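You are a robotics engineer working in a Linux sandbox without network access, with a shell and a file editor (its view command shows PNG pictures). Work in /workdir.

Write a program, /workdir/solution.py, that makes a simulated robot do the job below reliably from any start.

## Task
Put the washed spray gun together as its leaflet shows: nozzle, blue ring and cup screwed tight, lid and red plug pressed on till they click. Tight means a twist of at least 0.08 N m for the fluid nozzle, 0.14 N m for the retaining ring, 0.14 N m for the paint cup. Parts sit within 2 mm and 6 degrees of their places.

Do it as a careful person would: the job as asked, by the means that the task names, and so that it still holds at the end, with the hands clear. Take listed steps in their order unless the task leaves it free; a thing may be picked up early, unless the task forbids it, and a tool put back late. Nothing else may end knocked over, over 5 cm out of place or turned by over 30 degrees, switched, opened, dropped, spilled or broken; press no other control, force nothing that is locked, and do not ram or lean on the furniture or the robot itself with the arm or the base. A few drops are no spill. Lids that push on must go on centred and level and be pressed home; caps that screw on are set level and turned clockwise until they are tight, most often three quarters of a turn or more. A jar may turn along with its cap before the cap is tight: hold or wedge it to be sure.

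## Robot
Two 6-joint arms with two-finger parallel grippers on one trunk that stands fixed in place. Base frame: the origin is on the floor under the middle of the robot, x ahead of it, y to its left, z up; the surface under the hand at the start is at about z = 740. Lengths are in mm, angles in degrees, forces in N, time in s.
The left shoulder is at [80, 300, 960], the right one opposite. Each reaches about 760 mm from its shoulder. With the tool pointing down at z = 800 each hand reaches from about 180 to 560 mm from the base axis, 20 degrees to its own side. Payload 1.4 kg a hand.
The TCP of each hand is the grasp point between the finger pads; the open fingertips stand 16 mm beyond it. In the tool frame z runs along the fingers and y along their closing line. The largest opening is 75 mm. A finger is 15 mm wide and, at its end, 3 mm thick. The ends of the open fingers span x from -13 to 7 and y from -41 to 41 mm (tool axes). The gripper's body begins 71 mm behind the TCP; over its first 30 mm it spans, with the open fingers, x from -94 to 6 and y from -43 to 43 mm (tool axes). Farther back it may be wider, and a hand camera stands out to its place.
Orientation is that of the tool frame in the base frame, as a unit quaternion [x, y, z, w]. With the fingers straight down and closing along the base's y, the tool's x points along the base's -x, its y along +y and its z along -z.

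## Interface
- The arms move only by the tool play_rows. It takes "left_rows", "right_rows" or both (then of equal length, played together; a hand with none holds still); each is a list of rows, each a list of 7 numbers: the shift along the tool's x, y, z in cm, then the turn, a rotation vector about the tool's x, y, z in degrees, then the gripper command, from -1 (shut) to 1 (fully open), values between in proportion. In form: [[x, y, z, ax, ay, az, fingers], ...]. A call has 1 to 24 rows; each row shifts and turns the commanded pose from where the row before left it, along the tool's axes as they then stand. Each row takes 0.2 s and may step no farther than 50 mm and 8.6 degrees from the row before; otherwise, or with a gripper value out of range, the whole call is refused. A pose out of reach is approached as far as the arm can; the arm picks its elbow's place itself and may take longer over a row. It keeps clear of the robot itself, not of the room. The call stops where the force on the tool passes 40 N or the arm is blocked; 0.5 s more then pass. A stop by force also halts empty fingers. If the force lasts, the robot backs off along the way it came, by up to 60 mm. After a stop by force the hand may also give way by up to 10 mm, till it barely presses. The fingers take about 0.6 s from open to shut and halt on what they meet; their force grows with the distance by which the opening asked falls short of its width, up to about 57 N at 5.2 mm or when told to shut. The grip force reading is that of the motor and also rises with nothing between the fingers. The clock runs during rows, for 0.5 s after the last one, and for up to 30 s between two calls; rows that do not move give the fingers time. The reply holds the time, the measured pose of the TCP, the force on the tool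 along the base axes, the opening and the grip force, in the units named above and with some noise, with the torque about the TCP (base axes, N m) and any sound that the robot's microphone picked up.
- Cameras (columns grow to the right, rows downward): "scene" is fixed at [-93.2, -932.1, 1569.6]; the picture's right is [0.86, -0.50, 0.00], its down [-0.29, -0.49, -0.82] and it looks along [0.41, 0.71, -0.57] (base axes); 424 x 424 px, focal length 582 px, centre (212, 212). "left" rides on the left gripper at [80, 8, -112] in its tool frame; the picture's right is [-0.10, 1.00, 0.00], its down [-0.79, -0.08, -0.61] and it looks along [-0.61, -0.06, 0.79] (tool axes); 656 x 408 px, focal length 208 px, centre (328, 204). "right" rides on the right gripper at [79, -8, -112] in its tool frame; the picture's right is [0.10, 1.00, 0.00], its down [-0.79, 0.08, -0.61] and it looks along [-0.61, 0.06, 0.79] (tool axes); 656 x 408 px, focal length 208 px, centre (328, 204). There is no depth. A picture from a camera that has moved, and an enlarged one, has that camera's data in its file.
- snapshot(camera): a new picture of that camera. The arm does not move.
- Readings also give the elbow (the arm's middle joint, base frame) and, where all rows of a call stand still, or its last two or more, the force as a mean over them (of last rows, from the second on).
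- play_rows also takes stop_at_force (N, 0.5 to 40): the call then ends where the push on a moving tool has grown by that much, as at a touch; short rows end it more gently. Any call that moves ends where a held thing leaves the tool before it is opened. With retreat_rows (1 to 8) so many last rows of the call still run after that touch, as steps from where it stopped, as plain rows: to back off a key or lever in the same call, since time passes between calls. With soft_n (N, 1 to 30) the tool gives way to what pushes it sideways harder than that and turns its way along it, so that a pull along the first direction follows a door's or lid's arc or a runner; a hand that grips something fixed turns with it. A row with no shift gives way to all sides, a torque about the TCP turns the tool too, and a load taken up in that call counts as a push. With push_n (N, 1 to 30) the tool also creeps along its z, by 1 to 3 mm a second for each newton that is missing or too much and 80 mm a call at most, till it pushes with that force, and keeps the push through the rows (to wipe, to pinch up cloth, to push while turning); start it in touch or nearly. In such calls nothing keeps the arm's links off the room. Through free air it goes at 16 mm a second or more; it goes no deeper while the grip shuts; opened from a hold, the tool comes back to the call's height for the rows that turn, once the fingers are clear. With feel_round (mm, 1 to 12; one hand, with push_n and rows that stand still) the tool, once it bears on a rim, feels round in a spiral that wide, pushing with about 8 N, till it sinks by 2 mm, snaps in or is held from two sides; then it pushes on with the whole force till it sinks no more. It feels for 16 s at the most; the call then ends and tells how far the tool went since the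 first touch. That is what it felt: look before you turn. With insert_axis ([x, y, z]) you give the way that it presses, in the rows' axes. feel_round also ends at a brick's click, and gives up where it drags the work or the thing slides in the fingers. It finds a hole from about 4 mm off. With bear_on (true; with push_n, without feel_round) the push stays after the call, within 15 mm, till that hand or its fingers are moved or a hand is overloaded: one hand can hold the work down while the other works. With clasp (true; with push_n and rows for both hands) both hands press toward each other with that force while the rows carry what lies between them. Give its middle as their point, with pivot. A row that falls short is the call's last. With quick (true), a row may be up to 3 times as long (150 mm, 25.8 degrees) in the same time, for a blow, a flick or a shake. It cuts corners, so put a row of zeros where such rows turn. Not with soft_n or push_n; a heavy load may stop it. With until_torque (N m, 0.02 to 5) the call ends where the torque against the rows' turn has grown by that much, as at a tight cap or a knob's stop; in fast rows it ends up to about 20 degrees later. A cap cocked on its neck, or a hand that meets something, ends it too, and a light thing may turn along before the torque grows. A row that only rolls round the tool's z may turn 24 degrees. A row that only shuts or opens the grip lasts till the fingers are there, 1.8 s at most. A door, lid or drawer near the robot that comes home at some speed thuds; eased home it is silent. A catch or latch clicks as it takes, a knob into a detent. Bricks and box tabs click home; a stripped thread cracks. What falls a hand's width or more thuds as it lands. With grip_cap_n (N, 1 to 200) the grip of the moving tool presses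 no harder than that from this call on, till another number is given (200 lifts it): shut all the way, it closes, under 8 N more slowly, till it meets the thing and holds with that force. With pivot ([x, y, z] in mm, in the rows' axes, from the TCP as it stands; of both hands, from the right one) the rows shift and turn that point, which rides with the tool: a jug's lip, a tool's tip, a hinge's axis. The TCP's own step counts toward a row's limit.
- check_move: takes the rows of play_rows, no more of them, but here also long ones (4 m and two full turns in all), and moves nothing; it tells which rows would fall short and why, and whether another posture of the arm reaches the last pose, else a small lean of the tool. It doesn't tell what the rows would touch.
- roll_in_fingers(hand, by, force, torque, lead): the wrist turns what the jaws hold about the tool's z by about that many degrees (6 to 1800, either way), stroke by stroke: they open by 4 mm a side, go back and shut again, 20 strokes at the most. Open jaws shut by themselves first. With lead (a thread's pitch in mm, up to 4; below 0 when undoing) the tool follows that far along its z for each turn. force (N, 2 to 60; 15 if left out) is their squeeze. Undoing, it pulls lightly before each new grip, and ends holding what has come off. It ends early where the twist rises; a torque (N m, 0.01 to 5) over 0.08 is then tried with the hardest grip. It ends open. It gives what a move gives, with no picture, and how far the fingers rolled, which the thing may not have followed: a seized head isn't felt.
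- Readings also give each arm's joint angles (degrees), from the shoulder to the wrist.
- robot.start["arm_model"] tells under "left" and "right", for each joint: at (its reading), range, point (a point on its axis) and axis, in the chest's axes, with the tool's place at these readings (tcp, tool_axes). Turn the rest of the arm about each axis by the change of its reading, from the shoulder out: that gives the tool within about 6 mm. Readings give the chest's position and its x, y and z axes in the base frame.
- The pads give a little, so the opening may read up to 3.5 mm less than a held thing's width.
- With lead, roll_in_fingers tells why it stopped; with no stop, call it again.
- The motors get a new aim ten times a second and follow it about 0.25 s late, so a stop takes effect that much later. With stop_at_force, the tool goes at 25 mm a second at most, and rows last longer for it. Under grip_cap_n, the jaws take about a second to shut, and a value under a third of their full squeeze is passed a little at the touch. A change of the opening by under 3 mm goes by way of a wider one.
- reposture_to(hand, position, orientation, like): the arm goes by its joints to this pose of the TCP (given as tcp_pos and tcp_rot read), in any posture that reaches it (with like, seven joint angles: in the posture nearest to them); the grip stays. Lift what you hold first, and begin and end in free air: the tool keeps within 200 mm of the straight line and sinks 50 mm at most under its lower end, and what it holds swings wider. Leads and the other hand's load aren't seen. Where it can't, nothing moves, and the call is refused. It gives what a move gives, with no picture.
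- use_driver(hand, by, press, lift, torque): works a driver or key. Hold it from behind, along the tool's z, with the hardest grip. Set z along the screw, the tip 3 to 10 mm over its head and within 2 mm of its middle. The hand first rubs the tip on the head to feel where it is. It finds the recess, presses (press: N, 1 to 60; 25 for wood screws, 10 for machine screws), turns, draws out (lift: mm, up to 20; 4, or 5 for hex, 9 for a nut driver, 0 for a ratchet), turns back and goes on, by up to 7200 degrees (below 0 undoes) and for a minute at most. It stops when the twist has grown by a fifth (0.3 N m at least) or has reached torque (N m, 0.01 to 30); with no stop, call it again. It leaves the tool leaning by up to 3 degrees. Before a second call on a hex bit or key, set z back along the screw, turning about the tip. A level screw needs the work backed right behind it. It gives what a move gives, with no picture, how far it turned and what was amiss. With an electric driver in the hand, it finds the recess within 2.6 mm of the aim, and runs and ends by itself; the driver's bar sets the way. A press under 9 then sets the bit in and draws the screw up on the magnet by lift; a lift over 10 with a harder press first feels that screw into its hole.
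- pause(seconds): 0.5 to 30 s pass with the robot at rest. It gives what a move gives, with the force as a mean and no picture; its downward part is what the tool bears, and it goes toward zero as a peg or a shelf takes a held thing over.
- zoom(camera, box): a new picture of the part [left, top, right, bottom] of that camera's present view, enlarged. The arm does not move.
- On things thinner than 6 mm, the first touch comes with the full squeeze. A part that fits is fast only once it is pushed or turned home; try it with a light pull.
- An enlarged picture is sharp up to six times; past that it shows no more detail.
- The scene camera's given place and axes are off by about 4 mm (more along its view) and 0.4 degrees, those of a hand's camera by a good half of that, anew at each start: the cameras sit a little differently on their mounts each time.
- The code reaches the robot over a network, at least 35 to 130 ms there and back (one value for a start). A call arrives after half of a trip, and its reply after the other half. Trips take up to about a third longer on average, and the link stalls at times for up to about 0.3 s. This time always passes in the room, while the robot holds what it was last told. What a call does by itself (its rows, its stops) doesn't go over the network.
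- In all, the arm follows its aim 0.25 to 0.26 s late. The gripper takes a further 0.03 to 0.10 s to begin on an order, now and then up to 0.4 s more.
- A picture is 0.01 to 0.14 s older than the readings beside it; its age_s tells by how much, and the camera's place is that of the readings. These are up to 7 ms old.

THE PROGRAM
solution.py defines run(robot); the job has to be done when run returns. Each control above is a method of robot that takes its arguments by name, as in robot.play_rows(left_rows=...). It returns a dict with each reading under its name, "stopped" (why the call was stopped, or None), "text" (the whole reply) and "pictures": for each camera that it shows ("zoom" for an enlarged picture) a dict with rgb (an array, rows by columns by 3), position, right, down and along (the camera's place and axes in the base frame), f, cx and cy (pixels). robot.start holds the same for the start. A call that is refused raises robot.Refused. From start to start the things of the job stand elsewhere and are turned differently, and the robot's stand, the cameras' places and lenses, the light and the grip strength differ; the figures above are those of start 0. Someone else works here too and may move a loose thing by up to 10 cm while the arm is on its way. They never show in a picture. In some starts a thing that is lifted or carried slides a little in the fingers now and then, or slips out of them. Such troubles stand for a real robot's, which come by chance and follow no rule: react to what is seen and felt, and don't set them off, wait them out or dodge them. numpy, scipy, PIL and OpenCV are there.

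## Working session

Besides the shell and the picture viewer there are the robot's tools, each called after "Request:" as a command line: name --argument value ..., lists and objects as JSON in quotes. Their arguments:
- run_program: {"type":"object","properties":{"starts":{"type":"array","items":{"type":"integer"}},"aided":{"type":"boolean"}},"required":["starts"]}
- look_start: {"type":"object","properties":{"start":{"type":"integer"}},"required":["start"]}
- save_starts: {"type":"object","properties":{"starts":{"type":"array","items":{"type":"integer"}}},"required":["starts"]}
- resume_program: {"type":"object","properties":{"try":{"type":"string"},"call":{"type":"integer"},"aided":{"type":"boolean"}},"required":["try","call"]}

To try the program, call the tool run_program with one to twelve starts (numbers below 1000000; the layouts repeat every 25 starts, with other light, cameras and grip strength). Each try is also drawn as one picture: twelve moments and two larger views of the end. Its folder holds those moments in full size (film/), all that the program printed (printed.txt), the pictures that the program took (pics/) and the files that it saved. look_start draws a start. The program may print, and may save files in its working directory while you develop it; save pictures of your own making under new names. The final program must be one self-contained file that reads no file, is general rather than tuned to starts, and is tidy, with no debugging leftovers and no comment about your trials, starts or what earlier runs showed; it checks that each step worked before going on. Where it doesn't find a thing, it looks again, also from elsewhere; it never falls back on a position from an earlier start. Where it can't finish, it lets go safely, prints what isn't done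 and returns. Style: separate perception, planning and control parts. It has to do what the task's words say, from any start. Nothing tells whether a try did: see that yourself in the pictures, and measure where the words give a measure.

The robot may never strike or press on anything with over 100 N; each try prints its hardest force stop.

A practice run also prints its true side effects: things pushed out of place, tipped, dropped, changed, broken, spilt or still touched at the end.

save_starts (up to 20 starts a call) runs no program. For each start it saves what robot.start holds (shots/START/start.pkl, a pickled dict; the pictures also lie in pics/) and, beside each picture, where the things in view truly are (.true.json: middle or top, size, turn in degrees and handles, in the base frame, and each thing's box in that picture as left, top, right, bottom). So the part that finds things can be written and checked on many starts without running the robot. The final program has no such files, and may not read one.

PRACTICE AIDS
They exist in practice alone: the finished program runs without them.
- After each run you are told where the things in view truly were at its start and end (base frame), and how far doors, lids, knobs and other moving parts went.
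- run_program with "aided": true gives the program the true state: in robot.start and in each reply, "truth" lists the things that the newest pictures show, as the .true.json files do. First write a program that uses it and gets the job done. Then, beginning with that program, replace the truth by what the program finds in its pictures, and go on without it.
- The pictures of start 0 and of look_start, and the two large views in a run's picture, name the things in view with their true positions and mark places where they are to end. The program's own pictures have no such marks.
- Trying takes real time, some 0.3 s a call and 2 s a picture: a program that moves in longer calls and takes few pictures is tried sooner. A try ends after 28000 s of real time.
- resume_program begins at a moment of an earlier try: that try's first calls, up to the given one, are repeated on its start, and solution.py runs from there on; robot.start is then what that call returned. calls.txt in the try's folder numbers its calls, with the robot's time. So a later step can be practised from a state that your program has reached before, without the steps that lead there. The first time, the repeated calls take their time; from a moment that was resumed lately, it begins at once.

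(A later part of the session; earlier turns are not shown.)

```bash
cd /workdir && ls && wc -l src/*.py && cat build.sh && cat dev/x.py dev/rec.py
```

```text
build.sh
cache
dev
old
pics
runs
shots
solution.py
src
start0
   285 src/a_geom.py
   141 src/b_calib.py
    90 src/c_table.py
   293 src/d_fit.py
   103 src/e_parts.py
   154 src/f_survey.py
    68 src/g_close.py
    47 src/h_bench.py
   270 src/k_plan.py
   253 src/m_control.py
   185 src/n_scout.py
   257 src/o_fitter.py
    86 src/p_job.py
  2232 total
cd /workdir
if [ "$1" = final ]; then cat src/*.py > solution.py; else cat src/*.py dev/rec.py ${1:-dev/x.py} > solution.py; fi
python3 -c "import ast;ast.parse(open('/workdir/solution.py').read())"
RESUME=None

import pickle,glob,traceback,time,functools
from PIL import Image
np.set_printoptions(precision=2,suppress=True,linewidth=250)
LOG=[];VIEWS=[];BASE=[0];SHOTS=[];DEPTH=[0];CUR={};LF=[None]
def log(*a):
    if LF[0] is None: LF[0]=open('log.txt','w')
    print('%4d'%(BASE[0]+len(LOG))+' '*DEPTH[0],*a,file=LF[0],flush=True)
class Rec:
    def __init__(s,robot,start=None): s.r=robot; s.start=start or robot.start; s.Refused=robot.Refused; s.truth=robot.start.get('truth')
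    def __getattr__(s,n):
        f=getattr(s.r,n)
        def g(**k):
            o=f(**k)
            LOG.append((n,k,{a:b for a,b in o.items() if a!='pictures'}))
            if 'truth' in o: s.truth=o['truth']
            for l in o.get('text','').split('\n'):
                if l and not l.startswith(('t:','left_','right_','chest','picture','zoom','taken')) and 'allow a turn' not in l and 'cx and cy' not in l and 'taken' not in l: log('   >>',l[:160].replace('; the commanded pose is now the measured one',''))
            return o
        return g
_pic=Arm.picture
def _picture(s,box=None):
    v=_pic(s,box); v.call=BASE[0]+len(LOG); VIEWS.append(v); return v
Arm.picture=_picture
def SHAPES(): return {**{n:p.shape for n,p in PARTS.items()},'head':HEAD,'inlet':INLET}
def sname(sh): return next((n for n,s in SHAPES().items() if s is sh),None)
def plain(o):
    if isinstance(o,Shape): return ('S',sname(o),o.profile)
    if type(o).__name__ in ('Pose','Body','Obstacle','Grasp','Palette','Bench','Stack'): return ('O',type(o).__name__,{k:plain(v) for k,v in vars(o).items()})
    if isinstance(o,dict): return {k:plain(v) for k,v in o.items()}
    if isinstance(o,list): return [plain(v) for v in o]
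    return o
def unplain(o):
    if isinstance(o,tuple) and o and isinstance(o[0],str):
        if o[0]=='S': return SHAPES()[o[1]] if o[1] else Shape(o[2],rims=())
        if o[0]=='O': c=globals()[o[1]];x=c.__new__(c);vars(x).update(unplain(o[2]));return x
    if isinstance(o,dict): return {k:unplain(v) for k,v in o.items()}
    if isinstance(o,list): return [unplain(v) for v in o]
    return o
def mark(J,tag):
    n=BASE[0]+len(LOG);log('== mark',tag,'call',n,'t',LOG and LOG[-1][2].get('t'),'cpu',round(time.process_time()))
    st={k:v for k,v in J.mover.arms[0].robot.start.items()}
    st['pictures']={k:{**v,'rgb':np.zeros_like(v['rgb'])} for k,v in st['pictures'].items()}
    import gzip
    pickle.dump(dict(n=n,start=st,anchors=J.scout.anchors,bench=plain(vars(J.bench)),job={k:plain(v) for k,v in vars(J).items() if k not in('bench','mover','scout')},arms=[plain({**{k:v for k,v in vars(a).items() if k not in('robot','model','chain')},'params':a.model.params,'stand':a.model.stand,'trim':a.model.trim}) for a in J.mover.arms]),gzip.open(f'mark_{n}.pkl','wb'))
def restore(robot,run,n):
    import gzip
    d=pickle.load(gzip.open(f'/workdir/runs/{run}/mark_{n}.pkl','rb'));BASE[0]=d['n']
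    J=Job(Rec(robot,d['start']));vars(J.bench).update(unplain(d['bench']));vars(J).update(unplain(d['job']));J.scout.anchors=d['anchors']
    for a,v in zip(J.mover.arms,d['arms']):
        v=unplain(v);a.model.params=v.pop('params');a.model.stand=v.pop('stand');a.model.trim=v.pop('trim');vars(a).update(v)
    return J
def show(views,bodies,text=''):
    for v in views:
        im=v.rgb.copy()
        for b,col in zip(bodies,[(255,0,255),(0,255,255)]+[(255,255,0)]*9):
            _,px,_=seen_outline(v,b,1.2,[o for o in bodies if o is not b])
            for p in px: cv2.circle(im,tuple(np.round(p*16).astype(int).tolist()),12,col,-1,cv2.LINE_AA,4)
        im=np.ascontiguousarray(im[::-1,::-1]);cv2.putText(im,f'{v.call} {text}',(4,22),0,.7,(255,255,0),2)
        Image.fromarray(im).save(f'shot{v.call:04d}.jpg',quality=88)
def dump():
    vs=[dict(f=v.f,centre=v.centre,hand=v.hand,q=v.q,slack=v.slack,opening=v.opening,tool=(v.tool.p,v.tool.R),camera=(v.camera.p,v.camera.R),call=v.call,foreign=v.foreign and (v.foreign[0].p,v.foreign[0].R,v.foreign[1])) for v in VIEWS]
    pickle.dump(dict(log=LOG,views=vs,cases=CASES),open('log.pkl','wb'))
CASES=[]
TN={'gasket':'head gasket','baffle':'air baffle','nozzle':'fluid nozzle','air cap':'air cap','ring':'retaining ring','filter':'stick filter','cup':'paint cup','strainer':'paint strainer','lid':'cup lid','plug':'vent plug'}
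def tr(name):
    t=[t for t in CUR['J'].mover.arms[0].robot.truth or [] if TN.get(name)==t['name']]
    return 'TRUE %d %d %d y%d t%d'%(*t[0]['centre'][:2],t[0]['foot_top_z'][0],t[0]['yaw'],t[0]['tilt']) if t else ''
def short(o):
    if isinstance(o,Fit): return f'Fit({short(o.body)} s{o.support:.2f} n{o.count})'
    if isinstance(o,Body): return f'{sname(o.shape)}{o.pose.p} y{o.yaw:.1f} t{angle_between(o.axis,UP):.1f}'
    if isinstance(o,Part): return o.name
    if isinstance(o,Arm): return o.hand
    if isinstance(o,Grasp): return f'Grasp(take {o.take:.0f} lean {o.lean} open {o.opening} lift {o.lift} put {o.put:.0f} span {np.array(o.span)})'
    if isinstance(o,Pose): return f'P{o.p}'
    if isinstance(o,(float,np.floating)): return f'{o:.2f}'
    if isinstance(o,(list,tuple)): return '['+' '.join(short(x) for x in o[:4])+']'
    if isinstance(o,(int,str,bool,np.bool_,np.ndarray,np.integer)) or o is None: return str(o)
    return '_'
def trace(owner,name,after=None,enter=False):
    g=globals();f=g[name] if owner is None else getattr(owner,name,None)
    if f is None: return
    @functools.wraps(f)
    def w(*a,**k):
        if enter: log(name,*[short(x) for x in a[owner is not None:]]);DEPTH[0]+=1
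        try: r=f(*a,**k)
        except Trouble as e: log('!!',name,e);raise
        finally: DEPTH[0]-=enter
        if after:
            t=after(r,*a,**k)
            if t is not None: log(name+':',t)
        return r
    if owner is None: g[name]=w
    else: setattr(owner,name,w)
def rel(part,body):
    b=CUR['J'].bench;return f'{body.pose.p-b.over_place(part,0)} tilt {body.axis[:2]/RAD}'+(f' line {b.out_of_line(body):.1f}' if part.lined_up else '')
def st(F):
    a=F.arm;return (rel(F.part,a.held) if a.load else '')+f' F{a.force} T{a.torque[2]} op{a.opening} '+tr(F.part.name)
def _spot(r,view,palette,part,guess,span,*a):
    show([view],[r.body if r else guess],part.name+(' %.2f'%r.support if r else ' NONE'))
    return f'{part.name} {view.hand} guess {guess.pose.p} -> '+(f'{r.body.pose.p-guess.pose.p} y{r.body.yaw:.0f} s{r.support:.2f} n{r.count} c{CUR.get("c",0):.2f} ' if r else f'NONE ({short(CUR.get("fit"))} c{CUR.get("c",0):.2f}) ')+tr(part.name)
trace(None,'spot_part',_spot)
trace(None,'colour_match',lambda r,*a:CUR.update(c=r))
trace(None,'refine',lambda r,*a,**k:CUR.update(fit=r))
trace(None,'spot_place',lambda r,views,*a:(show(views,[r.body]),short(r))[1])
trace(None,'anchor',lambda r,view,place,span,*a:f'{view.hand} {r} span {span:.1f} s{CUR["fit"].support:.2f} n{CUR["fit"].count}')
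def _relate(r,views,trials,spans,others):
    n=sname(r.body.shape);show(views,[r.body,others[-1]],n+' %.2f'%r.support)
    CASES.append(dict(calls=[v.call for v in views],trials=plain(trials),spans=spans,others=plain(others),out=plain(r.body),truth=tr(n)))
    return f'{n} {rel(PARTS[n],r.body)} moved {r.body.pose.p-trials[0].pose.p} s{r.support:.2f} n{r.count} {tr(n)}'
trace(None,'relate',_relate)
for n in ('survey','find_gun','find_parts','all_in_place'): trace(Scout,n,enter=True)
trace(Scout,'calibrate',lambda r,s,v:f'{len(v)} views table {s.bench.table:.1f} boards {len(s.bench.boards)}')
trace(Scout,'find_parts',lambda r,s,v:'clutter '+' '.join(str(np.r_[o.pose.p[:2],2*np.array(o.half)].astype(int)) for o in s.bench.clutter))
trace(Scout,'aim_camera',lambda r,s,arm,point,*a:f'{arm.hand} {r} heading {bearing(point-arm.wide_view().camera.p):.0f} dist {np.linalg.norm(point-arm.wide_view().camera.p):.0f}')
trace(Fitter,'choose_grasp',lambda r,F,*a:f'{r} {short(F.arm)} {short(F.grasp)}')
for n in ('pick','bring','set_on','line_up','lower','press_home','start_thread','let_go','strokes','is_seated'): trace(Fitter,n,lambda r,F,*a,**k:short(r)+' '+st(F),enter=n not in('lower','let_go'))
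trace(Fitter,'stroke',lambda r,F,pose,body,angle,gently:f'asked {angle:.0f} turned {r[0]:.0f} {r[1]} end F{LOG[-2][2][F.arm.hand+"_force"]} T{LOG[-2][2][F.arm.hand+"_wrist_torque"][2]} op{LOG[-2][2][F.arm.hand+"_opening"]} '+tr(F.part.name)+(' cap '+tr('air cap') if F.part.name=='ring' else ''))
trace(Arm,'take',lambda r,a,part,body:f'op{a.opening} F{a.force}')
trace(Arm,'settle',lambda r,a,*x,**k:None if np.linalg.norm(r)<1.7 else f'miss {r} F{a.force}')
trace(Planner,'best_turning',lambda r,*a:short(r))
_mount=Job.mount
def mount(J,name,*a):
    mark(J,name);log('MOUNT',name,*a);DEPTH[0]=1
    try: return _mount(J,name,*a)
    except Trouble as e: log('!! TROUBLE',name,e);raise
    finally: DEPTH[0]=0
Job.mount=mount
_init=Job.__init__
def _jinit(J,robot): _init(J,robot);CUR['J']=J
Job.__init__=_jinit
_run=run
def run(robot):
    try:
        if RESUME: restore(robot,*RESUME).carry_out()
        else: _run(Rec(robot))
    except Exception: t=traceback.format_exc();log(t);print(t[-90:])
    log('END cpu',round(time.process_time()),CUR['J'].done);print('done',len(CUR['J'].done));dump()
```

```bash
cd /workdir && cat src/a_geom.py src/b_calib.py
```

```text
"""Puts the spray gun together as its leaflet shows.

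Lengths are in mm and angles in degrees, in the base frame unless said otherwise.
"""
import itertools
from dataclasses import dataclass, field, replace

import cv2
import numpy as np
from scipy.sparse.csgraph import connected_components
from scipy.spatial import ConvexHull
from scipy.spatial.transform import Rotation

# =====================================================================================
# Geometry and kinematics
# =====================================================================================

UP = np.array([0.0, 0.0, 1.0])
RAD = np.pi / 180
HANDS = ("left", "right")
SIDE = {"left": 1.0, "right": -1.0}


def unit(v):
    v = np.asarray(v, float)
    return v / np.linalg.norm(v, axis=-1, keepdims=True)


def skew(v):
    """Cross-product matrices of one or many vectors."""
    v = np.asarray(v, float)
    s = np.zeros(v.shape[:-1] + (3, 3))
    s[..., 0, 1], s[..., 0, 2], s[..., 1, 2] = -v[..., 2], v[..., 1], -v[..., 0]
    return s - np.swapaxes(s, -1, -2)


def turn(rotvec):
    """Rotation matrix of a rotation vector in degrees."""
    return cv2.Rodrigues(np.asarray(rotvec, float) * RAD)[0]


def rotvec(matrix):
    """Rotation vector, in degrees, of a rotation matrix."""
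    return Rotation.from_matrix(matrix).as_rotvec(degrees=True)


def nearest_rotation(matrix):
    u, _, vt = np.linalg.svd(matrix)
    return u @ vt


def angle_between(a, b):
    return np.degrees(np.arccos(np.clip(unit(a) @ unit(b), -1, 1)))


def bearing(v):
    return np.degrees(np.arctan2(v[1], v[0]))


def wrap(angle, period=360.0):
    return (angle + period / 2) % period - period / 2


def level_way(heading):
    return np.array([np.cos(heading * RAD), np.sin(heading * RAD), 0.0])


@dataclass
class Pose:
    """A place p and axes R (columns)."""
    p: np.ndarray
    R: np.ndarray

    def __matmul__(self, other):
        return Pose(self.p + self.R @ other.p, self.R @ other.R)

    def inverse(self):
        return Pose(-self.R.T @ self.p, self.R.T)

    def out(self, points):
        """From this frame into its parent."""
        return np.asarray(points, float) @ self.R.T + self.p

    def into(self, points):
        """From the parent into this frame."""
        return (np.asarray(points, float) - self.p) @ self.R

    def shifted(self, by):
        return Pose(self.p + by, self.R)

    def turned(self, by, about):
        r = turn(by)
        return Pose(about + r @ (self.p - about), r @ self.R)


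def tool_axes(heading, lean, roll=0.0):
    """Fingers pointing down, leaned by `lean` toward `heading`; with no roll they close level."""
    down = np.diag([-1.0, 1.0, -1.0])
    return turn([0, 0, heading]) @ turn([0, -lean, 0]) @ down @ turn([0, 0, roll])


def tool_heading(tool):
    return bearing(np.cross(tool.R[:, 1], UP))


@dataclass
class Posture:
    """An arm at some joint angles: its tool, and a point on and the direction of each joint's axis."""
    tool: Pose
    points: np.ndarray
    axes: np.ndarray

    def jacobian(self, point=None):
        """Shift of a point on the tool (mm) and turn of the tool (degrees) per degree of each joint."""
        lever = (self.tool.p if point is None else point) - self.points
        return np.vstack([(skew(self.axes) @ lever[..., None])[..., 0].T * RAD, self.axes.T])

    def weight(self):
        """Rough torque (N m) of the arm's own weight on each joint."""
        points = self.points
        centres = np.vstack([(points[[0, 1, 2, 4, 5]] + points[[0, 2, 3, 4, 5]]) / 2, self.tool.out([-40, 0, -100])])
        borne = np.triu(np.tile([0, 14.4, 9.6, 4.6, 3.9, 7.8], (6, 1)))
        lever = (borne @ centres - borne.sum(1)[:, None] * points) / 1000
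        return self.axes[:, 1] * lever[:, 0] - self.axes[:, 0] * lever[:, 1]


class Chain:
    """The six joints of one arm, as the robot describes them."""
    USED = [0, 1, 3, 4, 5, 6]

    def __init__(self, start, hand):
        model = start["arm_model"][hand]
        chest = np.round(start["chest position"])
        self.at = np.array(model["at"])[self.USED]
        self.range = np.array(model["range"])[self.USED]
        self.home = Posture(Pose(np.array(model["tcp"]) + chest, nearest_rotation(np.array(model["tool_axes"]).T)),
                            np.array(model["point"])[self.USED] + chest, unit(np.array(model["axis"])[self.USED]))
        self.shoulder, self.crosses = self.home.points[0], skew(self.home.axes)

    def posture(self, q):
        home, angles = self.home, ((q - self.at) * RAD)[:, None, None]
        links = np.tile(np.eye(4), (6, 1, 1))
        links[:, :3, :3] += np.sin(angles) * self.crosses + (1 - np.cos(angles)) * (self.crosses @ self.crosses)
        links[:, :3, 3] = home.points - (links[:, :3, :3] @ home.points[..., None])[..., 0]
        links = np.array(list(itertools.accumulate(links, np.matmul)))
        turns, shifts = links[:, :3, :3], links[:, :3, 3]
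        return Posture(Pose(shifts[-1], turns[-1]) @ home.tool,
                       (turns @ home.points[..., None])[..., 0] + shifts, (turns @ home.axes[..., None])[..., 0])

    def pose(self, q):
        return self.posture(q).tool

    def solve(self, goal, guess, forward=None):
        """Joint angles near the guess that give this pose, or None. forward: the pose for given angles, if not the chain's own."""
        q = np.array(guess, float)
        for _ in range(24):
            posture = self.posture(q)
            tool = forward(q) if forward else posture.tool
            miss = np.r_[goal.p - tool.p, cv2.Rodrigues(goal.R @ tool.R.T)[0].ravel() / RAD]
            if np.abs(miss).max() < (0.02 if forward else 0.002):
                return q
            jac = posture.jacobian()
            step = np.linalg.solve(jac.T @ jac + 1e-3 * np.eye(6), jac.T @ miss)
            q += step * min(1.0, 20 / np.abs(step).max())
        return None

    def margin(self, q):
        """How far the nearest joint is from its end."""
        return np.minimum(q - self.range[:, 0], self.range[:, 1] - q).min()


class ArmModel:
    """Where a hand and its camera truly are for given motor readings.

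    Its parameters: six joint offsets, three compliances (shoulder, elbow, wrist), the play of the joints,
    a shift of the hand, and the shift and turn of the camera on its mount. The offsets come with a shift of
    their own, which keeps the TCP true at home. The joints make these shifts together, so they stray far
    from their readings when the arm is stretched.
    """
    PRIOR = np.r_[np.zeros(6), 0.035, 0.04, 0.3, 0.12, np.zeros(9)]
    SPREAD = np.r_[0.6, 0.6, 0.6, 3, 3, 3, 0.015, 0.025, 0.07, 0.04, 4, 4, 4, 2, 2, 2, 0.2, 0.2, 0.2]
    OF_JOINTS = 13      # so many of them bear on the joints

    def __init__(self, start, hand):
        self.chain = Chain(start, hand)
        self.given_mount = self.chain.home.tool.inverse() @ camera_pose(start["pictures"][hand])
        self.home_shifts = self.chain.home.jacobian()[:3]
        self.params = self.PRIOR.copy()
        self.stand = Pose(np.zeros(3), np.eye(3))       # sets the robot upright over the bench
        self.trim = np.zeros(3)                         # a local correction, from the last look at the gun

    def error_basis(self, q, slack):
        """Joint errors per unit of each parameter. slack: where each link rests in its play, -1 to 1."""
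        posture = self.chain.posture(q)
        load, shifts = posture.weight(), np.linalg.inv(posture.jacobian())[:, :3]
        held = np.tanh(load / 0.15)
        basis = np.hstack([np.eye(6) - shifts @ self.home_shifts, np.zeros((6, 4)), shifts])
        basis[1, 6], basis[2, 7], basis[3:, 8] = load[1], load[2], load[3:]
        basis[:, 9] = held + (1 - np.abs(held)) * slack * [1, 1, 1, 0.5, 0.5, 0.5]
        return basis

    def errors(self, q, slack=0.0):
        return self.error_basis(q, slack) @ self.params[:self.OF_JOINTS]

    def tool(self, q, slack=0.0):
        return (self.stand @ self.chain.pose(q + self.errors(q, slack))).shifted(self.trim)

    def joints(self, q):
        """A point on the axis of each joint."""
        return self.stand.out(self.chain.posture(q + self.errors(q)).points)

    def mount(self):
        shift, tilt = self.params[self.OF_JOINTS:].reshape(2, 3)
        return Pose(self.given_mount.p + shift, turn(tilt) @ self.given_mount.R)

    def bend(self, q):
        """The angle of the elbow, read or true, whichever is the straighter."""
        return q[2] + min(self.errors(q)[2], 0)

    def motor_angles(self, goal, guess, slack=0.0):
        """The readings at which the tool truly has this pose, or None."""
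        q = self.chain.solve(goal, guess, lambda q: self.tool(q, slack))
        return q if q is not None and self.bend(q) > 26 else None


def camera_pose(picture):
    axes = np.array([picture["right"], picture["down"], picture["along"]], float).T
    return Pose(np.array(picture["position"], float), nearest_rotation(axes))


@dataclass
class View:
    """A picture of a hand's camera, with the state of the arm that took it."""
    rgb: np.ndarray
    f: float
    centre: np.ndarray
    hand: str
    q: np.ndarray
    slack: np.ndarray
    opening: float
    tool: Pose = None
    camera: Pose = None
    foreign: tuple = None       # the pose and opening of the other hand, where that is in the picture

    def project(self, points):
        """Pixels and depths of points."""
        local = self.camera.into(points)
        depth = np.maximum(local[..., 2:], 1e-6)
        return self.f * local[..., :2] / depth + self.centre, local[..., 2]

    def rays(self, pixels):
        xy = (np.asarray(pixels, float) - self.centre) / self.f
        return unit(np.concatenate([xy, np.ones_like(xy[..., :1])], -1)) @ self.camera.R.T

    def shows(self, pixels, border=0):
        height, width = self.rgb.shape[:2]
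        u, v = pixels[..., 0], pixels[..., 1]
        return (u >= border) & (v >= border) & (u <= width - 1 - border) & (v <= height - 1 - border)


def box_corners(x, y, z):
    return np.array([[a, b, c] for a in x for b in y for c in z], float)


FINGER_SECTIONS = ((16, -6.5, 7, 2.6), (-6, -26, 7, 8.5), (-58, -70, 7, 40), (-72, -70, 7, 40))    # z, x from, x to, thickness
FINGER_CORNER = np.array([7.0, 0.0, 16.0])      # the lowest point of the fingers when the hand leans


def hand_solids(opening):
    """Convex pieces of the gripper, in the tool frame: the tips and roots of the fingers, and the body."""
    solids = []
    for sections in (FINGER_SECTIONS[:2], FINGER_SECTIONS[1:]):
        for side in (1, -1):
            solids.append(np.array([(x, side * (opening / 2 + y), z) for z, low, high, thick in sections
                                    for x, y in ((low, 0), (high, 0), (low + thick / 8, thick), (high - thick / 3, thick))]))
    return solids + [box_corners((-94, 6), (-45, 45), (-69, -101)), box_corners((-78, -10), (-34, 34), (-100, -190))]


def hand_mask(view, grow):
    """True where the camera's own hand may cover the picture, grown by so many pixels."""
    mask = np.zeros(view.rgb.shape[:2], np.uint8)
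    for solid in hand_solids(view.opening):
        pixels = np.clip(view.project(view.tool.out(solid))[0], -2e4, 2e4)
        cv2.fillConvexPoly(mask, cv2.convexHull(np.round(pixels).astype(np.int32)), 1)
    return cv2.dilate(mask, np.ones((2 * grow + 1,) * 2, np.uint8)) > 0


# =====================================================================================
# Perception: calibration of the arms from their own pictures
# =====================================================================================

def level_features(view):
    """Features of a picture, found after redrawing it as a level camera facing the bench would see it."""
    f, size = 400.0, (1300, 820)
    facing = turn([0, 35, 0]) @ np.array([[0, 0, 1], [-1, 0, 0], [0, -1, 0.0]])
    u, v = np.meshgrid(np.arange(size[0]) - size[0] / 2, np.arange(size[1]) - size[1] / 2)
    pixels, depth = view.project(view.camera.p + np.dstack([u, v, np.full_like(u, f)]) @ facing.T)
    pixels[depth < 1] = -99
    pixels = np.clip(pixels, -99, 9999).astype(np.float32)
    grey = cv2.remap(cv2.cvtColor(view.rgb, cv2.COLOR_RGB2GRAY), pixels, None, cv2.INTER_CUBIC)
    free = cv2.remap((~hand_mask(view, 6)).astype(np.uint8), pixels, None, cv2.INTER_NEAREST)
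    sift = cv2.SIFT_create(nfeatures=2000, contrastThreshold=0.015)
    found = {k.pt: k for k in sift.detect(grey, cv2.erode(free, np.ones((11, 11), np.uint8))) if 2.2 < k.size < 20}
    for k in found.values():
        k.angle = 0
    keys, descriptors = sift.compute(grey, list(found.values()))
    if len(keys) < 20:
        return None
    level = np.array([k.pt for k in keys]) - 0.25 - np.array(size) / 2
    rays = unit(np.c_[level, np.full(len(level), f)] @ facing.T)
    return level, view.project(view.camera.p + rays)[0], descriptors


def match_tracks(views):
    """Sightings (view, point, u, v) of points that three or more views show."""
    features = [level_features(view) for view in views]
    parent = {}

    def root(key):
        while parent.setdefault(key, key) != key:
            parent[key] = key = parent[parent[key]]
        return key

    for i, a in enumerate(features):
        for j, b in enumerate(features[:i]):
            if a is None or b is None:
                continue
            gap = (a[2] ** 2).sum(1)[:, None] + (b[2] ** 2).sum(1) - 2 * a[2] @ b[2].T
            best, second = np.partition(gap, 1, axis=1)[:, :2].T
            other = gap.argmin(1)
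            mine = np.flatnonzero((best < 0.6 * second) & (best < 230 ** 2) & (gap.argmin(0)[other] == np.arange(len(gap))))
            for _ in range(3):      # one flat surface after another
                if len(mine) < 10:
                    break
                _, fits = cv2.findHomography(a[0][mine], b[0][other[mine]], cv2.RANSAC, 2.5)
                if fits is None or fits.sum() < 9:
                    break
                for k in mine[fits[:, 0] > 0]:
                    first, last = root((i, k)), root((j, other[k]))
                    parent[first] = last
                mine = mine[fits[:, 0] == 0]
    groups = {}
    for key in list(parent):
        groups.setdefault(root(key), []).append(key)
    tracks = [t for t in groups.values() if len(t) >= 3 and len({i for i, _ in t}) == len(t)]
    return np.array([(i, n, *features[i][1][k]) for n, track in enumerate(tracks) for i, k in track]).reshape(-1, 4)


def meeting_points(origins, rays, index, count):
    """For each index, the point nearest to its rays; drawn gently to half a metre along them."""
    across = np.eye(3) * (1 + 1e-3) - rays[:, :, None] * rays[:, None, :]
    lhs, rhs = np.zeros((count, 3, 3)), np.zeros((count, 3))
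    np.add.at(lhs, index, across)
    np.add.at(rhs, index, (across @ (origins + 500 * rays)[..., None])[..., 0])
    return np.linalg.solve(lhs, rhs[..., None])[..., 0]


def calibrate(models, views, sightings):
    """Fits the arm models to the sightings by bundle adjustment and puts the views in their true places.

    Returns the points and each sighting's miss in pixels.
    """
    seen_in, index, pixels = sightings[:, 0].astype(int), sightings[:, 1].astype(int), sightings[:, 2:]
    count, size = index.max() + 1, len(ArmModel.PRIOR)
    origins = np.array([v.camera.p for v in views])[seen_in]
    points = meeting_points(origins, np.array([views[i].rays(px) for i, px in zip(seen_in, pixels)]), index, count)
    prior = np.r_[ArmModel.PRIOR, ArmModel.PRIOR, np.zeros(6 * len(views))]
    spread = np.r_[ArmModel.SPREAD, ArmModel.SPREAD, np.tile([0.07, 0.03, 0.03, 0.04, 0.07, 0.07], len(views))]
    state = prior.copy()
    f = np.array([v.f for v in views])[seen_in]
    centre = np.array([v.centre for v in views])[seen_in]
    rounds = 22
    for step in range(rounds + 1):
        link = np.zeros((6 * len(views), len(state)))       # camera motion per unknown
        for n, hand in enumerate(HANDS):
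            models[hand].params = state[n * size:(n + 1) * size].copy()
        for i, view in enumerate(views):
            model, first, own = models[view.hand], HANDS.index(view.hand) * size, 2 * size + 6 * i
            posture = model.chain.posture(view.q + model.errors(view.q, view.slack) + state[own:own + 6])
            view.tool = posture.tool
            view.camera = view.tool @ model.mount()
            jac, last = posture.jacobian(view.camera.p), first + ArmModel.OF_JOINTS
            rows = link[6 * i:6 * i + 6]
            rows[:, own:own + 6] = jac
            rows[:, first:last] = jac @ model.error_basis(view.q, view.slack)
            rows[:3, last:last + 3] = rows[3:, last + 3:last + 6] = view.tool.R
        axes = np.array([v.camera.R for v in views])[seen_in]
        offset = points[index] - np.array([v.camera.p for v in views])[seen_in]
        local = np.einsum("nij,ni->nj", axes, offset)
        depth = np.maximum(local[:, 2:], 20)
        miss = f[:, None] * local[:, :2] / depth + centre - pixels
        if step == rounds:
            return points, np.linalg.norm(miss, axis=1)
        weight = 1 / (1 + (miss ** 2).sum(1) / max(0.4, 25 * 0.7 ** step) ** 2) / max(0.35, 5 * 0.7 ** step) ** 2
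        by_point = np.concatenate([np.tile(np.eye(2), (len(f), 1, 1)), -(local[:, :2] / depth)[..., None]], 2)
        by_point = (f[:, None] / depth)[..., None] * by_point @ axes.transpose(0, 2, 1)
        by_camera = np.concatenate([-by_point, by_point @ skew(offset) * RAD], 2)
        wp, wc = (j.transpose(0, 2, 1) * weight[:, None, None] for j in (by_point, by_camera))
        h_point, g_point = np.tile(np.eye(3) * 2e-5, (count, 1, 1)), np.zeros((count, 3))
        h_camera, g_camera = np.zeros((len(views), 6, len(views), 6)), np.zeros((len(views), 6))
        mixed = np.zeros((len(views), 6, count, 3))
        np.add.at(h_point, index, wp @ by_point)
        np.add.at(g_point, index, (wp @ miss[..., None])[..., 0])
        np.add.at(h_camera, (seen_in, slice(None), seen_in), wc @ by_camera)
        np.add.at(g_camera, seen_in, (wc @ miss[..., None])[..., 0])
        mixed[seen_in, :, index] = wc @ by_point
        mixed = mixed.reshape(-1, count, 3)
        inverse = np.linalg.inv(h_point)
        through = np.einsum("cpi,pij->cpj", mixed, inverse).reshape(len(mixed), -1)
        reduced = h_camera.reshape(len(mixed), -1) - through @ mixed.reshape(len(mixed), -1).T
        pull = spread ** -2.0
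        pull[2 * size:] /= 1 + (state[2 * size:] / (2.5 * spread[2 * size:])) ** 2      # a lone odd view counts little
        gradient = link.T @ (g_camera.ravel() - through @ g_point.ravel()) + (state - prior) * pull
        change = -np.linalg.solve(link.T @ reduced @ link + np.diag(pull), gradient)
        state += change
        points = points - (inverse @ (g_point + np.einsum("cpi,c->pi", mixed, link @ change))[..., None])[..., 0]


def firm_points(views, sightings, points, misses):
    """The points whose places the sightings fix to a few millimetres."""
    index = sightings[:, 1].astype(int)
    offsets = points[index] - np.array([view.camera.p for view in views])[sightings[:, 0].astype(int)]
    rays, weights = unit(offsets), (misses < 1) * (views[0].f / 0.3) ** 2 / (offsets ** 2).sum(1)
    information = np.zeros((len(points), 3, 3))
    np.add.at(information, index, (np.eye(3) - rays[:, :, None] * rays[:, None]) * weights[:, None, None])
    return points[(np.linalg.eigvalsh(information)[:, 0] > 3.0 ** -2) & (np.bincount(index, misses > 1) < 0.2 * np.bincount(index))]
```

```bash
cd /workdir && cat src/c_table.py src/d_fit.py
```

```text
# =====================================================================================
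# Perception: the table top
# =====================================================================================

class Grid:
    """Level cells over the part of the bench that the arms can reach."""

    def __init__(self, cell, x=(230, 800), y=(-480, 480)):
        self.cell, self.origin = cell, np.array([x[0], y[0]], float)
        self.shape = int(np.ptp(x) / cell), int(np.ptp(y) / cell)
        self.places = self.place(np.dstack(np.indices(self.shape)))

    def place(self, index):
        return self.origin + self.cell * np.asarray(index, float)

    def lay(self, view, image, z):
        """What a picture of the view shows at the cells at this height; zero where it shows nothing."""
        corner = np.array([*self.origin, z]) - view.camera.p
        lens = np.array([[view.f, 0, view.centre[0]], [0, view.f, view.centre[1]], [0, 0, 1]])
        mapping = lens @ view.camera.R.T @ np.array([[0, self.cell, 0], [self.cell, 0, 0], corner]).T
        laid = cv2.warpPerspective(image, mapping, self.shape[::-1], flags=cv2.INTER_LINEAR | cv2.WARP_INVERSE_MAP)
        rows, columns = np.ogrid[:self.shape[0], :self.shape[1]]
        laid[mapping[2, 0] * columns + mapping[2, 1] * rows + mapping[2, 2] < 20] = 0
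        return laid


def tones(rgb):
    """Colours as logarithms: red against green, blue against green, and brightness."""
    red, green, blue = np.moveaxis(np.log(rgb.astype(np.float32) + 8), -1, 0)
    return np.stack([red - green, blue - green, (red + green + blue) / 3], -1)


class Palette:
    """How one camera renders colours: grey is taken from its own hand, the brightness from the table."""

    def __init__(self, views, table):
        grid = Grid(8, x=(280, 620), y=(-350, 350))
        laid = np.vstack([grid.lay(v, np.dstack([tones(v.rgb), np.float32(~hand_mask(v, 5))]), table).reshape(-1, 4) for v in views])
        samples = laid[laid[:, 3] > 0.99, :3]
        usual = np.median(samples, 0)
        for _ in range(5):
            usual = np.median(samples[(np.abs(samples - usual) < [0.1, 0.1, 0.5]).all(1)], 0)
        hand = np.vstack([v.rgb[hand_mask(v, 0)] for v in views[::3]])
        grey = np.median(tones(hand[hand.mean(1) > np.median(hand)]), 0)
        self.zero = np.array([grey[0], grey[1], usual[2]], np.float32)
        self.table = usual - self.zero

    def tones(self, view):
        return tones(view.rgb) - self.zero


def fit_table(views, palettes, guess):
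    """The plane on which the grain of the table agrees between the views: its height at the origin, and its two slopes."""
    grid, tile = Grid(2, x=(260, 700), y=(-400, 400)), 20
    grains = []
    for view in views:
        colours = palettes[view.hand].tones(view)
        like = (np.abs(cv2.GaussianBlur(colours, (0, 0), 1) - palettes[view.hand].table) < [0.15, 0.15, 0.5]).all(2)
        bare = cv2.erode(np.float32(like & ~hand_mask(view, 5)), np.ones((5, 5)))
        grains.append(np.dstack([colours[..., 2], bare]))
    heights, agreement = guess + np.arange(-30, 31, 2.0), []
    for z in heights:
        total = squares = count = 0
        for view, grain in zip(views, grains):
            shade, bare = cv2.split(grid.lay(view, grain, z))
            bare = np.float32(bare > 0.99)
            smooth = cv2.GaussianBlur(shade * bare, (0, 0), 3) / (cv2.GaussianBlur(bare, (0, 0), 3) + 1e-3)
            fine = np.tanh((shade - smooth) * bare / 0.03)
            total, squares, count = total + fine, squares + fine ** 2, count + bare
        agreement.append(cv2.resize((total ** 2 - squares) / (count * (count - 1) + 20), None, fx=1 / tile, fy=1 / tile, interpolation=cv2.INTER_AREA).ravel())
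    agreement = np.array(agreement)
    best = np.clip(agreement.argmax(0), 1, len(heights) - 2)
    below, here, above = (agreement[best + k, np.arange(len(best))] for k in (-1, 0, 1))
    sharpness = np.maximum(2 * here - below - above, 1e-6)
    z = heights[best] + np.clip((above - below) / sharpness, -1, 1)
    terms = np.c_[np.ones(len(z)), grid.places[tile // 2::tile, tile // 2::tile].reshape(-1, 2)]
    plane = np.array([np.median(z), 0, 0])
    for scale in (8, 5, 3, 2, 1.5, 1, 1):
        weight = np.sqrt(np.minimum(sharpness, np.median(sharpness))) / (1 + ((z - terms @ plane) / scale) ** 2)
        plane = np.linalg.lstsq(terms * weight[:, None], z * weight, rcond=None)[0]
    return plane


def levelling(plane, pivot):
    """The turn about a point of the table that makes the table level, and the table's height then."""
    point = np.array([*pivot, plane[0] + plane[1:] @ pivot])
    normal = unit([-plane[1], -plane[2], 1])
    return upright(np.zeros(3)).turned(np.cross(normal, UP) / RAD, point), point[2]


# =====================================================================================
# Perception: fitting the outline of a shape to pictures
# =====================================================================================

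@dataclass(eq=False)
class Shape:
    """A turned body: its cross-section as (radius, height) corners, going out and up round the solid.

    rims names the corners that show as edges, soft those that show only in outline; lines are further straight edges; blocks are
    boxes (low corner, high corner) that stand on it. Its edges repeat every `period` degrees.
    """
    profile: list
    rims: tuple
    soft: tuple = ()
    lines: np.ndarray = field(default_factory=lambda: np.zeros((0, 2, 3)))
    blocks: tuple = ()
    period: float = 0.0
    plain: tuple = ()       # sides of the profile whose outline is not to be used

    CELL = 0.1

    def __post_init__(self):
        self.profile = np.array(self.profile, float)
        corners = np.vstack([self.profile[:, 1:], np.reshape(self.blocks, (-1, 3))[:, 2:], self.lines.reshape(-1, 3)[:, 2:]])
        self.radius = max(self.profile[:, 0].max(), np.linalg.norm(self.lines[..., :2], axis=-1).max(initial=0))
        self.bottom, self.top = corners.min(), corners.max()
        self.middle = np.array([0, 0, (self.bottom + self.top) / 2])
        self.reach = np.hypot(self.radius, (self.top - self.bottom) / 2)
        cells = np.round((self.profile - [0, self.bottom]) / self.CELL).astype(np.int32) + [0, 1]
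        self.solid = np.zeros(cells.max(0)[::-1] + 3, np.uint8)
        cv2.fillPoly(self.solid, [cells], 1)
        self.core = cv2.erode(self.solid, np.ones((5, 5), np.uint8))

    def contains(self, local, core=False):
        table = self.core if core else self.solid
        row = np.clip(np.round((local[..., 2] - self.bottom) / self.CELL).astype(int) + 1, 0, len(table) - 1)
        column = np.minimum(np.round(np.hypot(local[..., 0], local[..., 1]) / self.CELL).astype(int), table.shape[1] - 1)
        inside = table[row, column] > 0
        for low, high in self.blocks:
            inside |= ((local > np.add(low, 0.2 * core)) & (local < np.subtract(high, 0.2 * core))).all(-1)
        return inside

    def distance(self, local):
        """From points in the shape's frame to its turned body; negative inside."""
        flat = np.c_[np.hypot(local[:, 0], local[:, 1]), local[:, 2]][:, None] - self.profile
        sides = np.roll(self.profile, -1, 0) - self.profile
        along = np.clip((flat * sides).sum(2) / (sides ** 2).sum(1), 0, 1)
        gap = np.linalg.norm(flat - along[..., None] * sides, axis=2).min(1)
        return np.where(self.contains(local), -gap, gap)

    def hides(self, local, eye, core=False):
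        """Which points, in the shape's frame, lie behind it as seen from the eye."""
        way = unit(eye - local)
        nearest = ((self.middle - local) * way).sum(-1)
        steps = np.maximum(nearest - self.reach, 0.3)[:, None] + np.linspace(0, 2 * self.reach, 120)
        return self.contains(local[:, None] + way[:, None] * steps[..., None], core).any(1)

    def outline(self, eye, spacing):
        """Points and directions of the edges that the eye, in the shape's frame, sees."""
        points, ways = [], []
        sides = np.roll(self.profile, -1, 0) - self.profile
        for n, (r, z) in enumerate(self.profile):
            a = np.linspace(0, 2 * np.pi, max(12, int(2 * np.pi * r / spacing)), endpoint=False)
            if n not in self.rims:      # a soft corner shows only where the surface turns away from the eye
                out = eye[0] * np.cos(a) + eye[1] * np.sin(a) - r
                facing = [dz * out - dr * (eye[2] - z) > 0 for dr, dz in sides[[n - 1, n]]]
                a = a[(facing[0] != facing[1]) & (n in self.soft)]
            points.append(np.c_[r * np.cos(a), r * np.sin(a), np.full(len(a), z)])
            ways.append(np.c_[-np.sin(a), np.cos(a), np.zeros(len(a))])
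        lines = list(self.lines)
        for n, ((r0, z0), (r1, z1)) in enumerate(zip(self.profile, self.profile[1:])):
            if z1 - z0 > 0.5 and n not in self.plain:
                cosine = (r0 + (r1 - r0) / (z1 - z0) * (eye[2] - z0)) / max(np.hypot(*eye[:2]), 1e-6)
                for a in np.arctan2(eye[1], eye[0]) + np.array([1, -1]) * np.arccos(cosine) if abs(cosine) < 0.95 else ():
                    lines.append(np.array([[r * np.cos(a), r * np.sin(a), z] for r, z in ((r0, z0), (r1, z1))]))
        for a, b in lines:
            count = max(1, int(np.linalg.norm(b - a) / spacing))
            points.append(a + (b - a) * ((np.arange(count) + 0.5) / count)[:, None])
            ways.append(np.tile(unit(b - a), (count, 1)))
        points, ways = np.vstack(points), np.vstack(ways)
        seen = ~self.hides(points, eye, core=True)
        return points[seen], ways[seen]


@dataclass(eq=False)
class Body:
    shape: Shape
    pose: Pose

    @property
    def middle(self):
        return self.pose.out(self.shape.middle)

    @property
    def axis(self):
        return self.pose.R[:, 2]

    @property
    def yaw(self):
        return bearing(self.pose.R[:, 0])

    def turned(self, by):
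        return Body(self.shape, self.pose.turned(by, self.middle))


class Stack:
    """Bodies that sit on one another and are fitted as one shape."""
    period = 0.0

    def __init__(self, members):
        self.members = members
        self.bottom = min(m.pose.p[2] + m.shape.bottom for m in members)
        self.top = max(m.pose.p[2] + m.shape.top for m in members)
        self.radius = max(m.shape.radius for m in members)
        self.middle = np.array([0, 0, (self.bottom + self.top) / 2])
        self.reach = np.hypot(self.radius, (self.top - self.bottom) / 2)

    def hides(self, local, eye, core=False, but=None):
        hidden = np.zeros(len(local), bool)
        for m in self.members:
            if m is not but:
                hidden |= m.shape.hides(m.pose.into(local), m.pose.into(eye), core)
        return hidden

    def outline(self, eye, spacing):
        points, ways = [], []
        for m in self.members:
            local, along = m.shape.outline(m.pose.into(eye), spacing)
            seen = ~self.hides(m.pose.out(local), eye, core=True, but=m)
            points.append(m.pose.out(local[seen]))
            ways.append(along[seen] @ m.pose.R.T)
        return np.vstack(points), np.vstack(ways)


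def upright(place, yaw=0.0):
    return Pose(np.array(place, float), turn([0, 0, yaw]))


def hand_hides(tool, opening, eye, points, clearance=1.0):
    """Which points a hand hides from the eye."""
    hidden = np.zeros(len(points), bool)
    local, eye = tool.into(points), tool.into(eye)
    for solid in hand_solids(opening):
        faces = ConvexHull(solid).equations
        at_eye, at_point = faces[:, :3] @ eye + faces[:, 3] - clearance, local @ faces[:, :3].T + faces[:, 3] - clearance
        with np.errstate(divide="ignore", invalid="ignore"):
            crossing = at_eye / (at_eye - at_point)
        enters = np.where(at_eye > 0, np.where(at_point > 0, np.inf, crossing), 0).max(1)
        leaves = np.where((at_eye <= 0) & (at_point > 0), crossing, 1).min(1)
        hidden |= enters < leaves
    return hidden


def in_sight(view, points, others=()):
    """Which points are in the picture, hidden neither by a hand nor by these other bodies."""
    pixels, depth = view.project(points)
    seen = (depth > 20) & view.shows(pixels, 3)
    for tool, opening in [(view.tool, view.opening)] + [view.foreign] * bool(view.foreign):
        seen &= ~hand_hides(tool, opening, view.camera.p, points)
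    for other in others:
        seen &= ~other.shape.hides(other.pose.into(points), other.pose.into(view.camera.p))
    return seen


def seen_outline(view, body, spacing, others=()):
    """The body's edge points in the base frame that the view shows, their pixels and the edge normals there."""
    local, ways = body.shape.outline(body.pose.into(view.camera.p), spacing)
    points = body.pose.out(local)
    pixels, depth = view.project(points)
    along = view.project(points + 0.05 * ways @ body.pose.R.T)[0] - pixels
    keep = in_sight(view, points, others) & (np.linalg.norm(along, axis=1) > 0.01 * view.f / np.abs(depth))
    along = unit(along[keep])
    return points[keep], pixels[keep], np.c_[along[:, 1], -along[:, 0]]


def toned(view, blur):
    """The picture with its dark tones spread, smoothed."""
    return cv2.GaussianBlur(np.sqrt(view.rgb.astype(np.float32) + 6), (0, 0), blur)


def sample(image, pixels):
    return cv2.remap(image, pixels.astype(np.float32), None, cv2.INTER_LINEAR, borderMode=cv2.BORDER_REPLICATE)


class EdgeMap:
    """How strongly an edge of each direction runs through each place of a view, from 0 to 1."""
    BINS = 12

    def __init__(self, view, shrink):
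        self.shrink = max(1.0, shrink)
        image = toned(view, 0.7 * self.shrink)
        size = (np.array(image.shape[1::-1]) / self.shrink).astype(int)
        image = sample(image, np.dstack(np.meshgrid(np.arange(size[0]), np.arange(size[1]))) * self.shrink)
        gx, gy = (cv2.Sobel(image, -1, dx, 1 - dx, scale=1 / 8) for dx in (1, 0))
        across = [np.linalg.norm(gx * np.cos(a) + gy * np.sin(a), axis=2) for a in np.arange(self.BINS) * np.pi / self.BINS]
        faint = max(0.12, 3 * np.percentile(across[0], 40))
        maps = []
        for n in range(self.BINS):
            clean = np.maximum(across[n] - 1.5 * across[(n + self.BINS // 2) % self.BINS], 0)
            maps.append(np.pad(clean / (clean + faint), 1))
        self.maps = np.array(maps)

    def response(self, pixels, normals, moves):
        """The summed response of an outline under each of these moves (pixels)."""
        bins = np.round(np.arctan2(normals[:, 1], normals[:, 0]) / np.pi * self.BINS).astype(int) % self.BINS
        steps, index = np.unique(np.round(moves / self.shrink) @ [1, 1j], return_inverse=True)
        cells = np.round(pixels / self.shrink + np.c_[steps.real, steps.imag][:, None]).astype(int) + 1
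        cells = np.clip(cells, 0, np.array(self.maps.shape[:0:-1]) - 1)
        return self.maps[bins, cells[..., 1], cells[..., 0]].sum(1)[index]


def search(views, bodies, spans, others=()):
    """The best of these trial bodies, moved by up to the spans along x, y and z to where its outline meets the most edges."""
    cell = float(np.clip(bodies[0].shape.reach / 28, 0.35, 1.0))
    maps = [EdgeMap(view, cell * view.f / max(view.project(bodies[0].middle)[1], 20)) for view in views]
    shifts = np.stack(np.meshgrid(*[cell * np.arange(-int(span / cell), int(span / cell) + 1) for span in spans]), -1).reshape(-1, 3)
    far = ((shifts / (np.array(spans) + 1e-6)) ** 2).sum(1)
    shifts, far = shifts[far <= 1], far[far <= 1]
    best, best_score = bodies[0], 0.0
    for body in bodies:
        total, count = np.zeros(len(shifts)), 0
        for view, edges in zip(views, maps):
            _, pixels, normals = seen_outline(view, body, 2.5 * cell, others)
            total += edges.response(pixels, normals, view.project(body.middle + shifts)[0] - view.project(body.middle)[0])
            count += len(pixels)
        scores = total / max(count, 20) - 0.03 * far
        if scores.max() > best_score:
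            best, best_score = Body(body.shape, body.pose.shifted(shifts[scores.argmax()])), scores.max()
    return best


def edge_candidates(image, pixels, normals, reach, width):
    """For each outline point, the offsets along its normal and the strengths of its three best edges."""
    offsets = np.arange(-np.ceil(reach) - 1.5, np.ceil(reach) + 2, 0.5)
    line = pixels[:, None] + normals[:, None] * offsets[:, None]
    along = np.c_[-normals[:, 1], normals[:, 0]][:, None]
    colours = sum(sample(image, line + along * s * width) for s in (-1, -0.5, 0, 0.5, 1)) / 5
    slope = np.linalg.norm(colours[:, 2:] - colours[:, :-2], axis=2)
    before, here, after = slope[:, :-2], slope[:, 1:-1], slope[:, 2:]
    peaks = np.where((here > before) & (here >= after), here, 0)
    top = np.argsort(-peaks, axis=1)[:, :3]
    before, here, after, peaks = (np.take_along_axis(a, top, 1) for a in (before, here, after, peaks))
    finer = 0.25 * (after - before) / np.maximum(2 * here - before - after, 1e-6)
    faint = max(0.05, 2.5 * np.percentile(slope, 30))
    return offsets[2:-2][top] + np.clip(finer, -0.25, 0.25), peaks ** 2 / (peaks ** 2 + faint ** 2)


@dataclass
class Fit:
    body: Body
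    support: float      # the share of the outline that lies on edges
    count: int          # how many outline points were in sight


def refine(views, body, spread, others=(), reach=1.5):
    """Moves the body till its outline lies on the views' edges.

    spread: how far its middle may shift along x, y, z and it may turn about them. reach: how far to look for edges.
    """
    first = body
    spread = np.array(spread, float) * [1, 1, 1, 1, 1, bool(body.shape.period)] + 1e-4
    spacing = float(np.clip(body.shape.reach / 30, 0.35, 1.0))
    scales = [view.f / max(view.project(body.middle)[1], 20) for view in views]
    images = [toned(view, float(np.clip(0.13 * scale, 0.7, 1.2))) for view, scale in zip(views, scales)]
    for wide in (reach, 0.6 * reach, 0.6, 0.45):
        rows, offsets, strengths, tolerance = [], [], [], []
        for view, image, scale in zip(views, images, scales):
            points, pixels, normals = seen_outline(view, body, spacing, others)
            if len(points) == 0:
                continue
            local = view.camera.into(points)
            pull = np.c_[normals, -(normals * local[:, :2]).sum(1) / local[:, 2]] / local[:, 2:] @ view.camera.R.T * view.f / scale
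            rows.append(np.c_[pull, np.cross(points - body.middle, pull) * RAD])
            found, strength = edge_candidates(image, pixels, normals, max(wide * scale, 2), 0.5 * spacing * scale)
            offsets.append(found / scale)
            strengths.append(strength)
            tolerance.append(np.full(len(points), max(0.12, 0.45 / scale)))
        if sum(map(len, rows)) < 10:
            return Fit(first, 0.0, 0)
        rows, offsets, strengths, tolerance = (np.concatenate(a) for a in (rows, offsets, strengths, tolerance))
        so_far = np.r_[body.middle - first.middle, rotvec(body.pose.R @ first.pose.R.T)]
        change = np.zeros(6)
        for share in (0.6, 0.45, 0.33, 0.25, 0.18, 0.18):
            sigma = np.maximum(tolerance, share * wide)[:, None]
            likely = strengths * np.exp(-0.5 * ((offsets - (rows @ change)[:, None]) / sigma) ** 2)
            weights = likely / (likely.sum(1, keepdims=True) + 0.15) / (3 * sigma) ** 2
            information = rows.T @ (rows * weights.sum(1)[:, None]) + np.diag(spread ** -2)
            change = np.linalg.solve(information, rows.T @ (weights * offsets).sum(1) - so_far / spread ** 2)
        body = Body(body.shape, body.pose.turned(change[3:], body.middle).shifted(change[:3]))
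    near = np.abs(offsets - (rows @ change)[:, None]) < 2 * tolerance[:, None]
    return Fit(body, float((strengths * near).max(1).mean()), len(rows))
```

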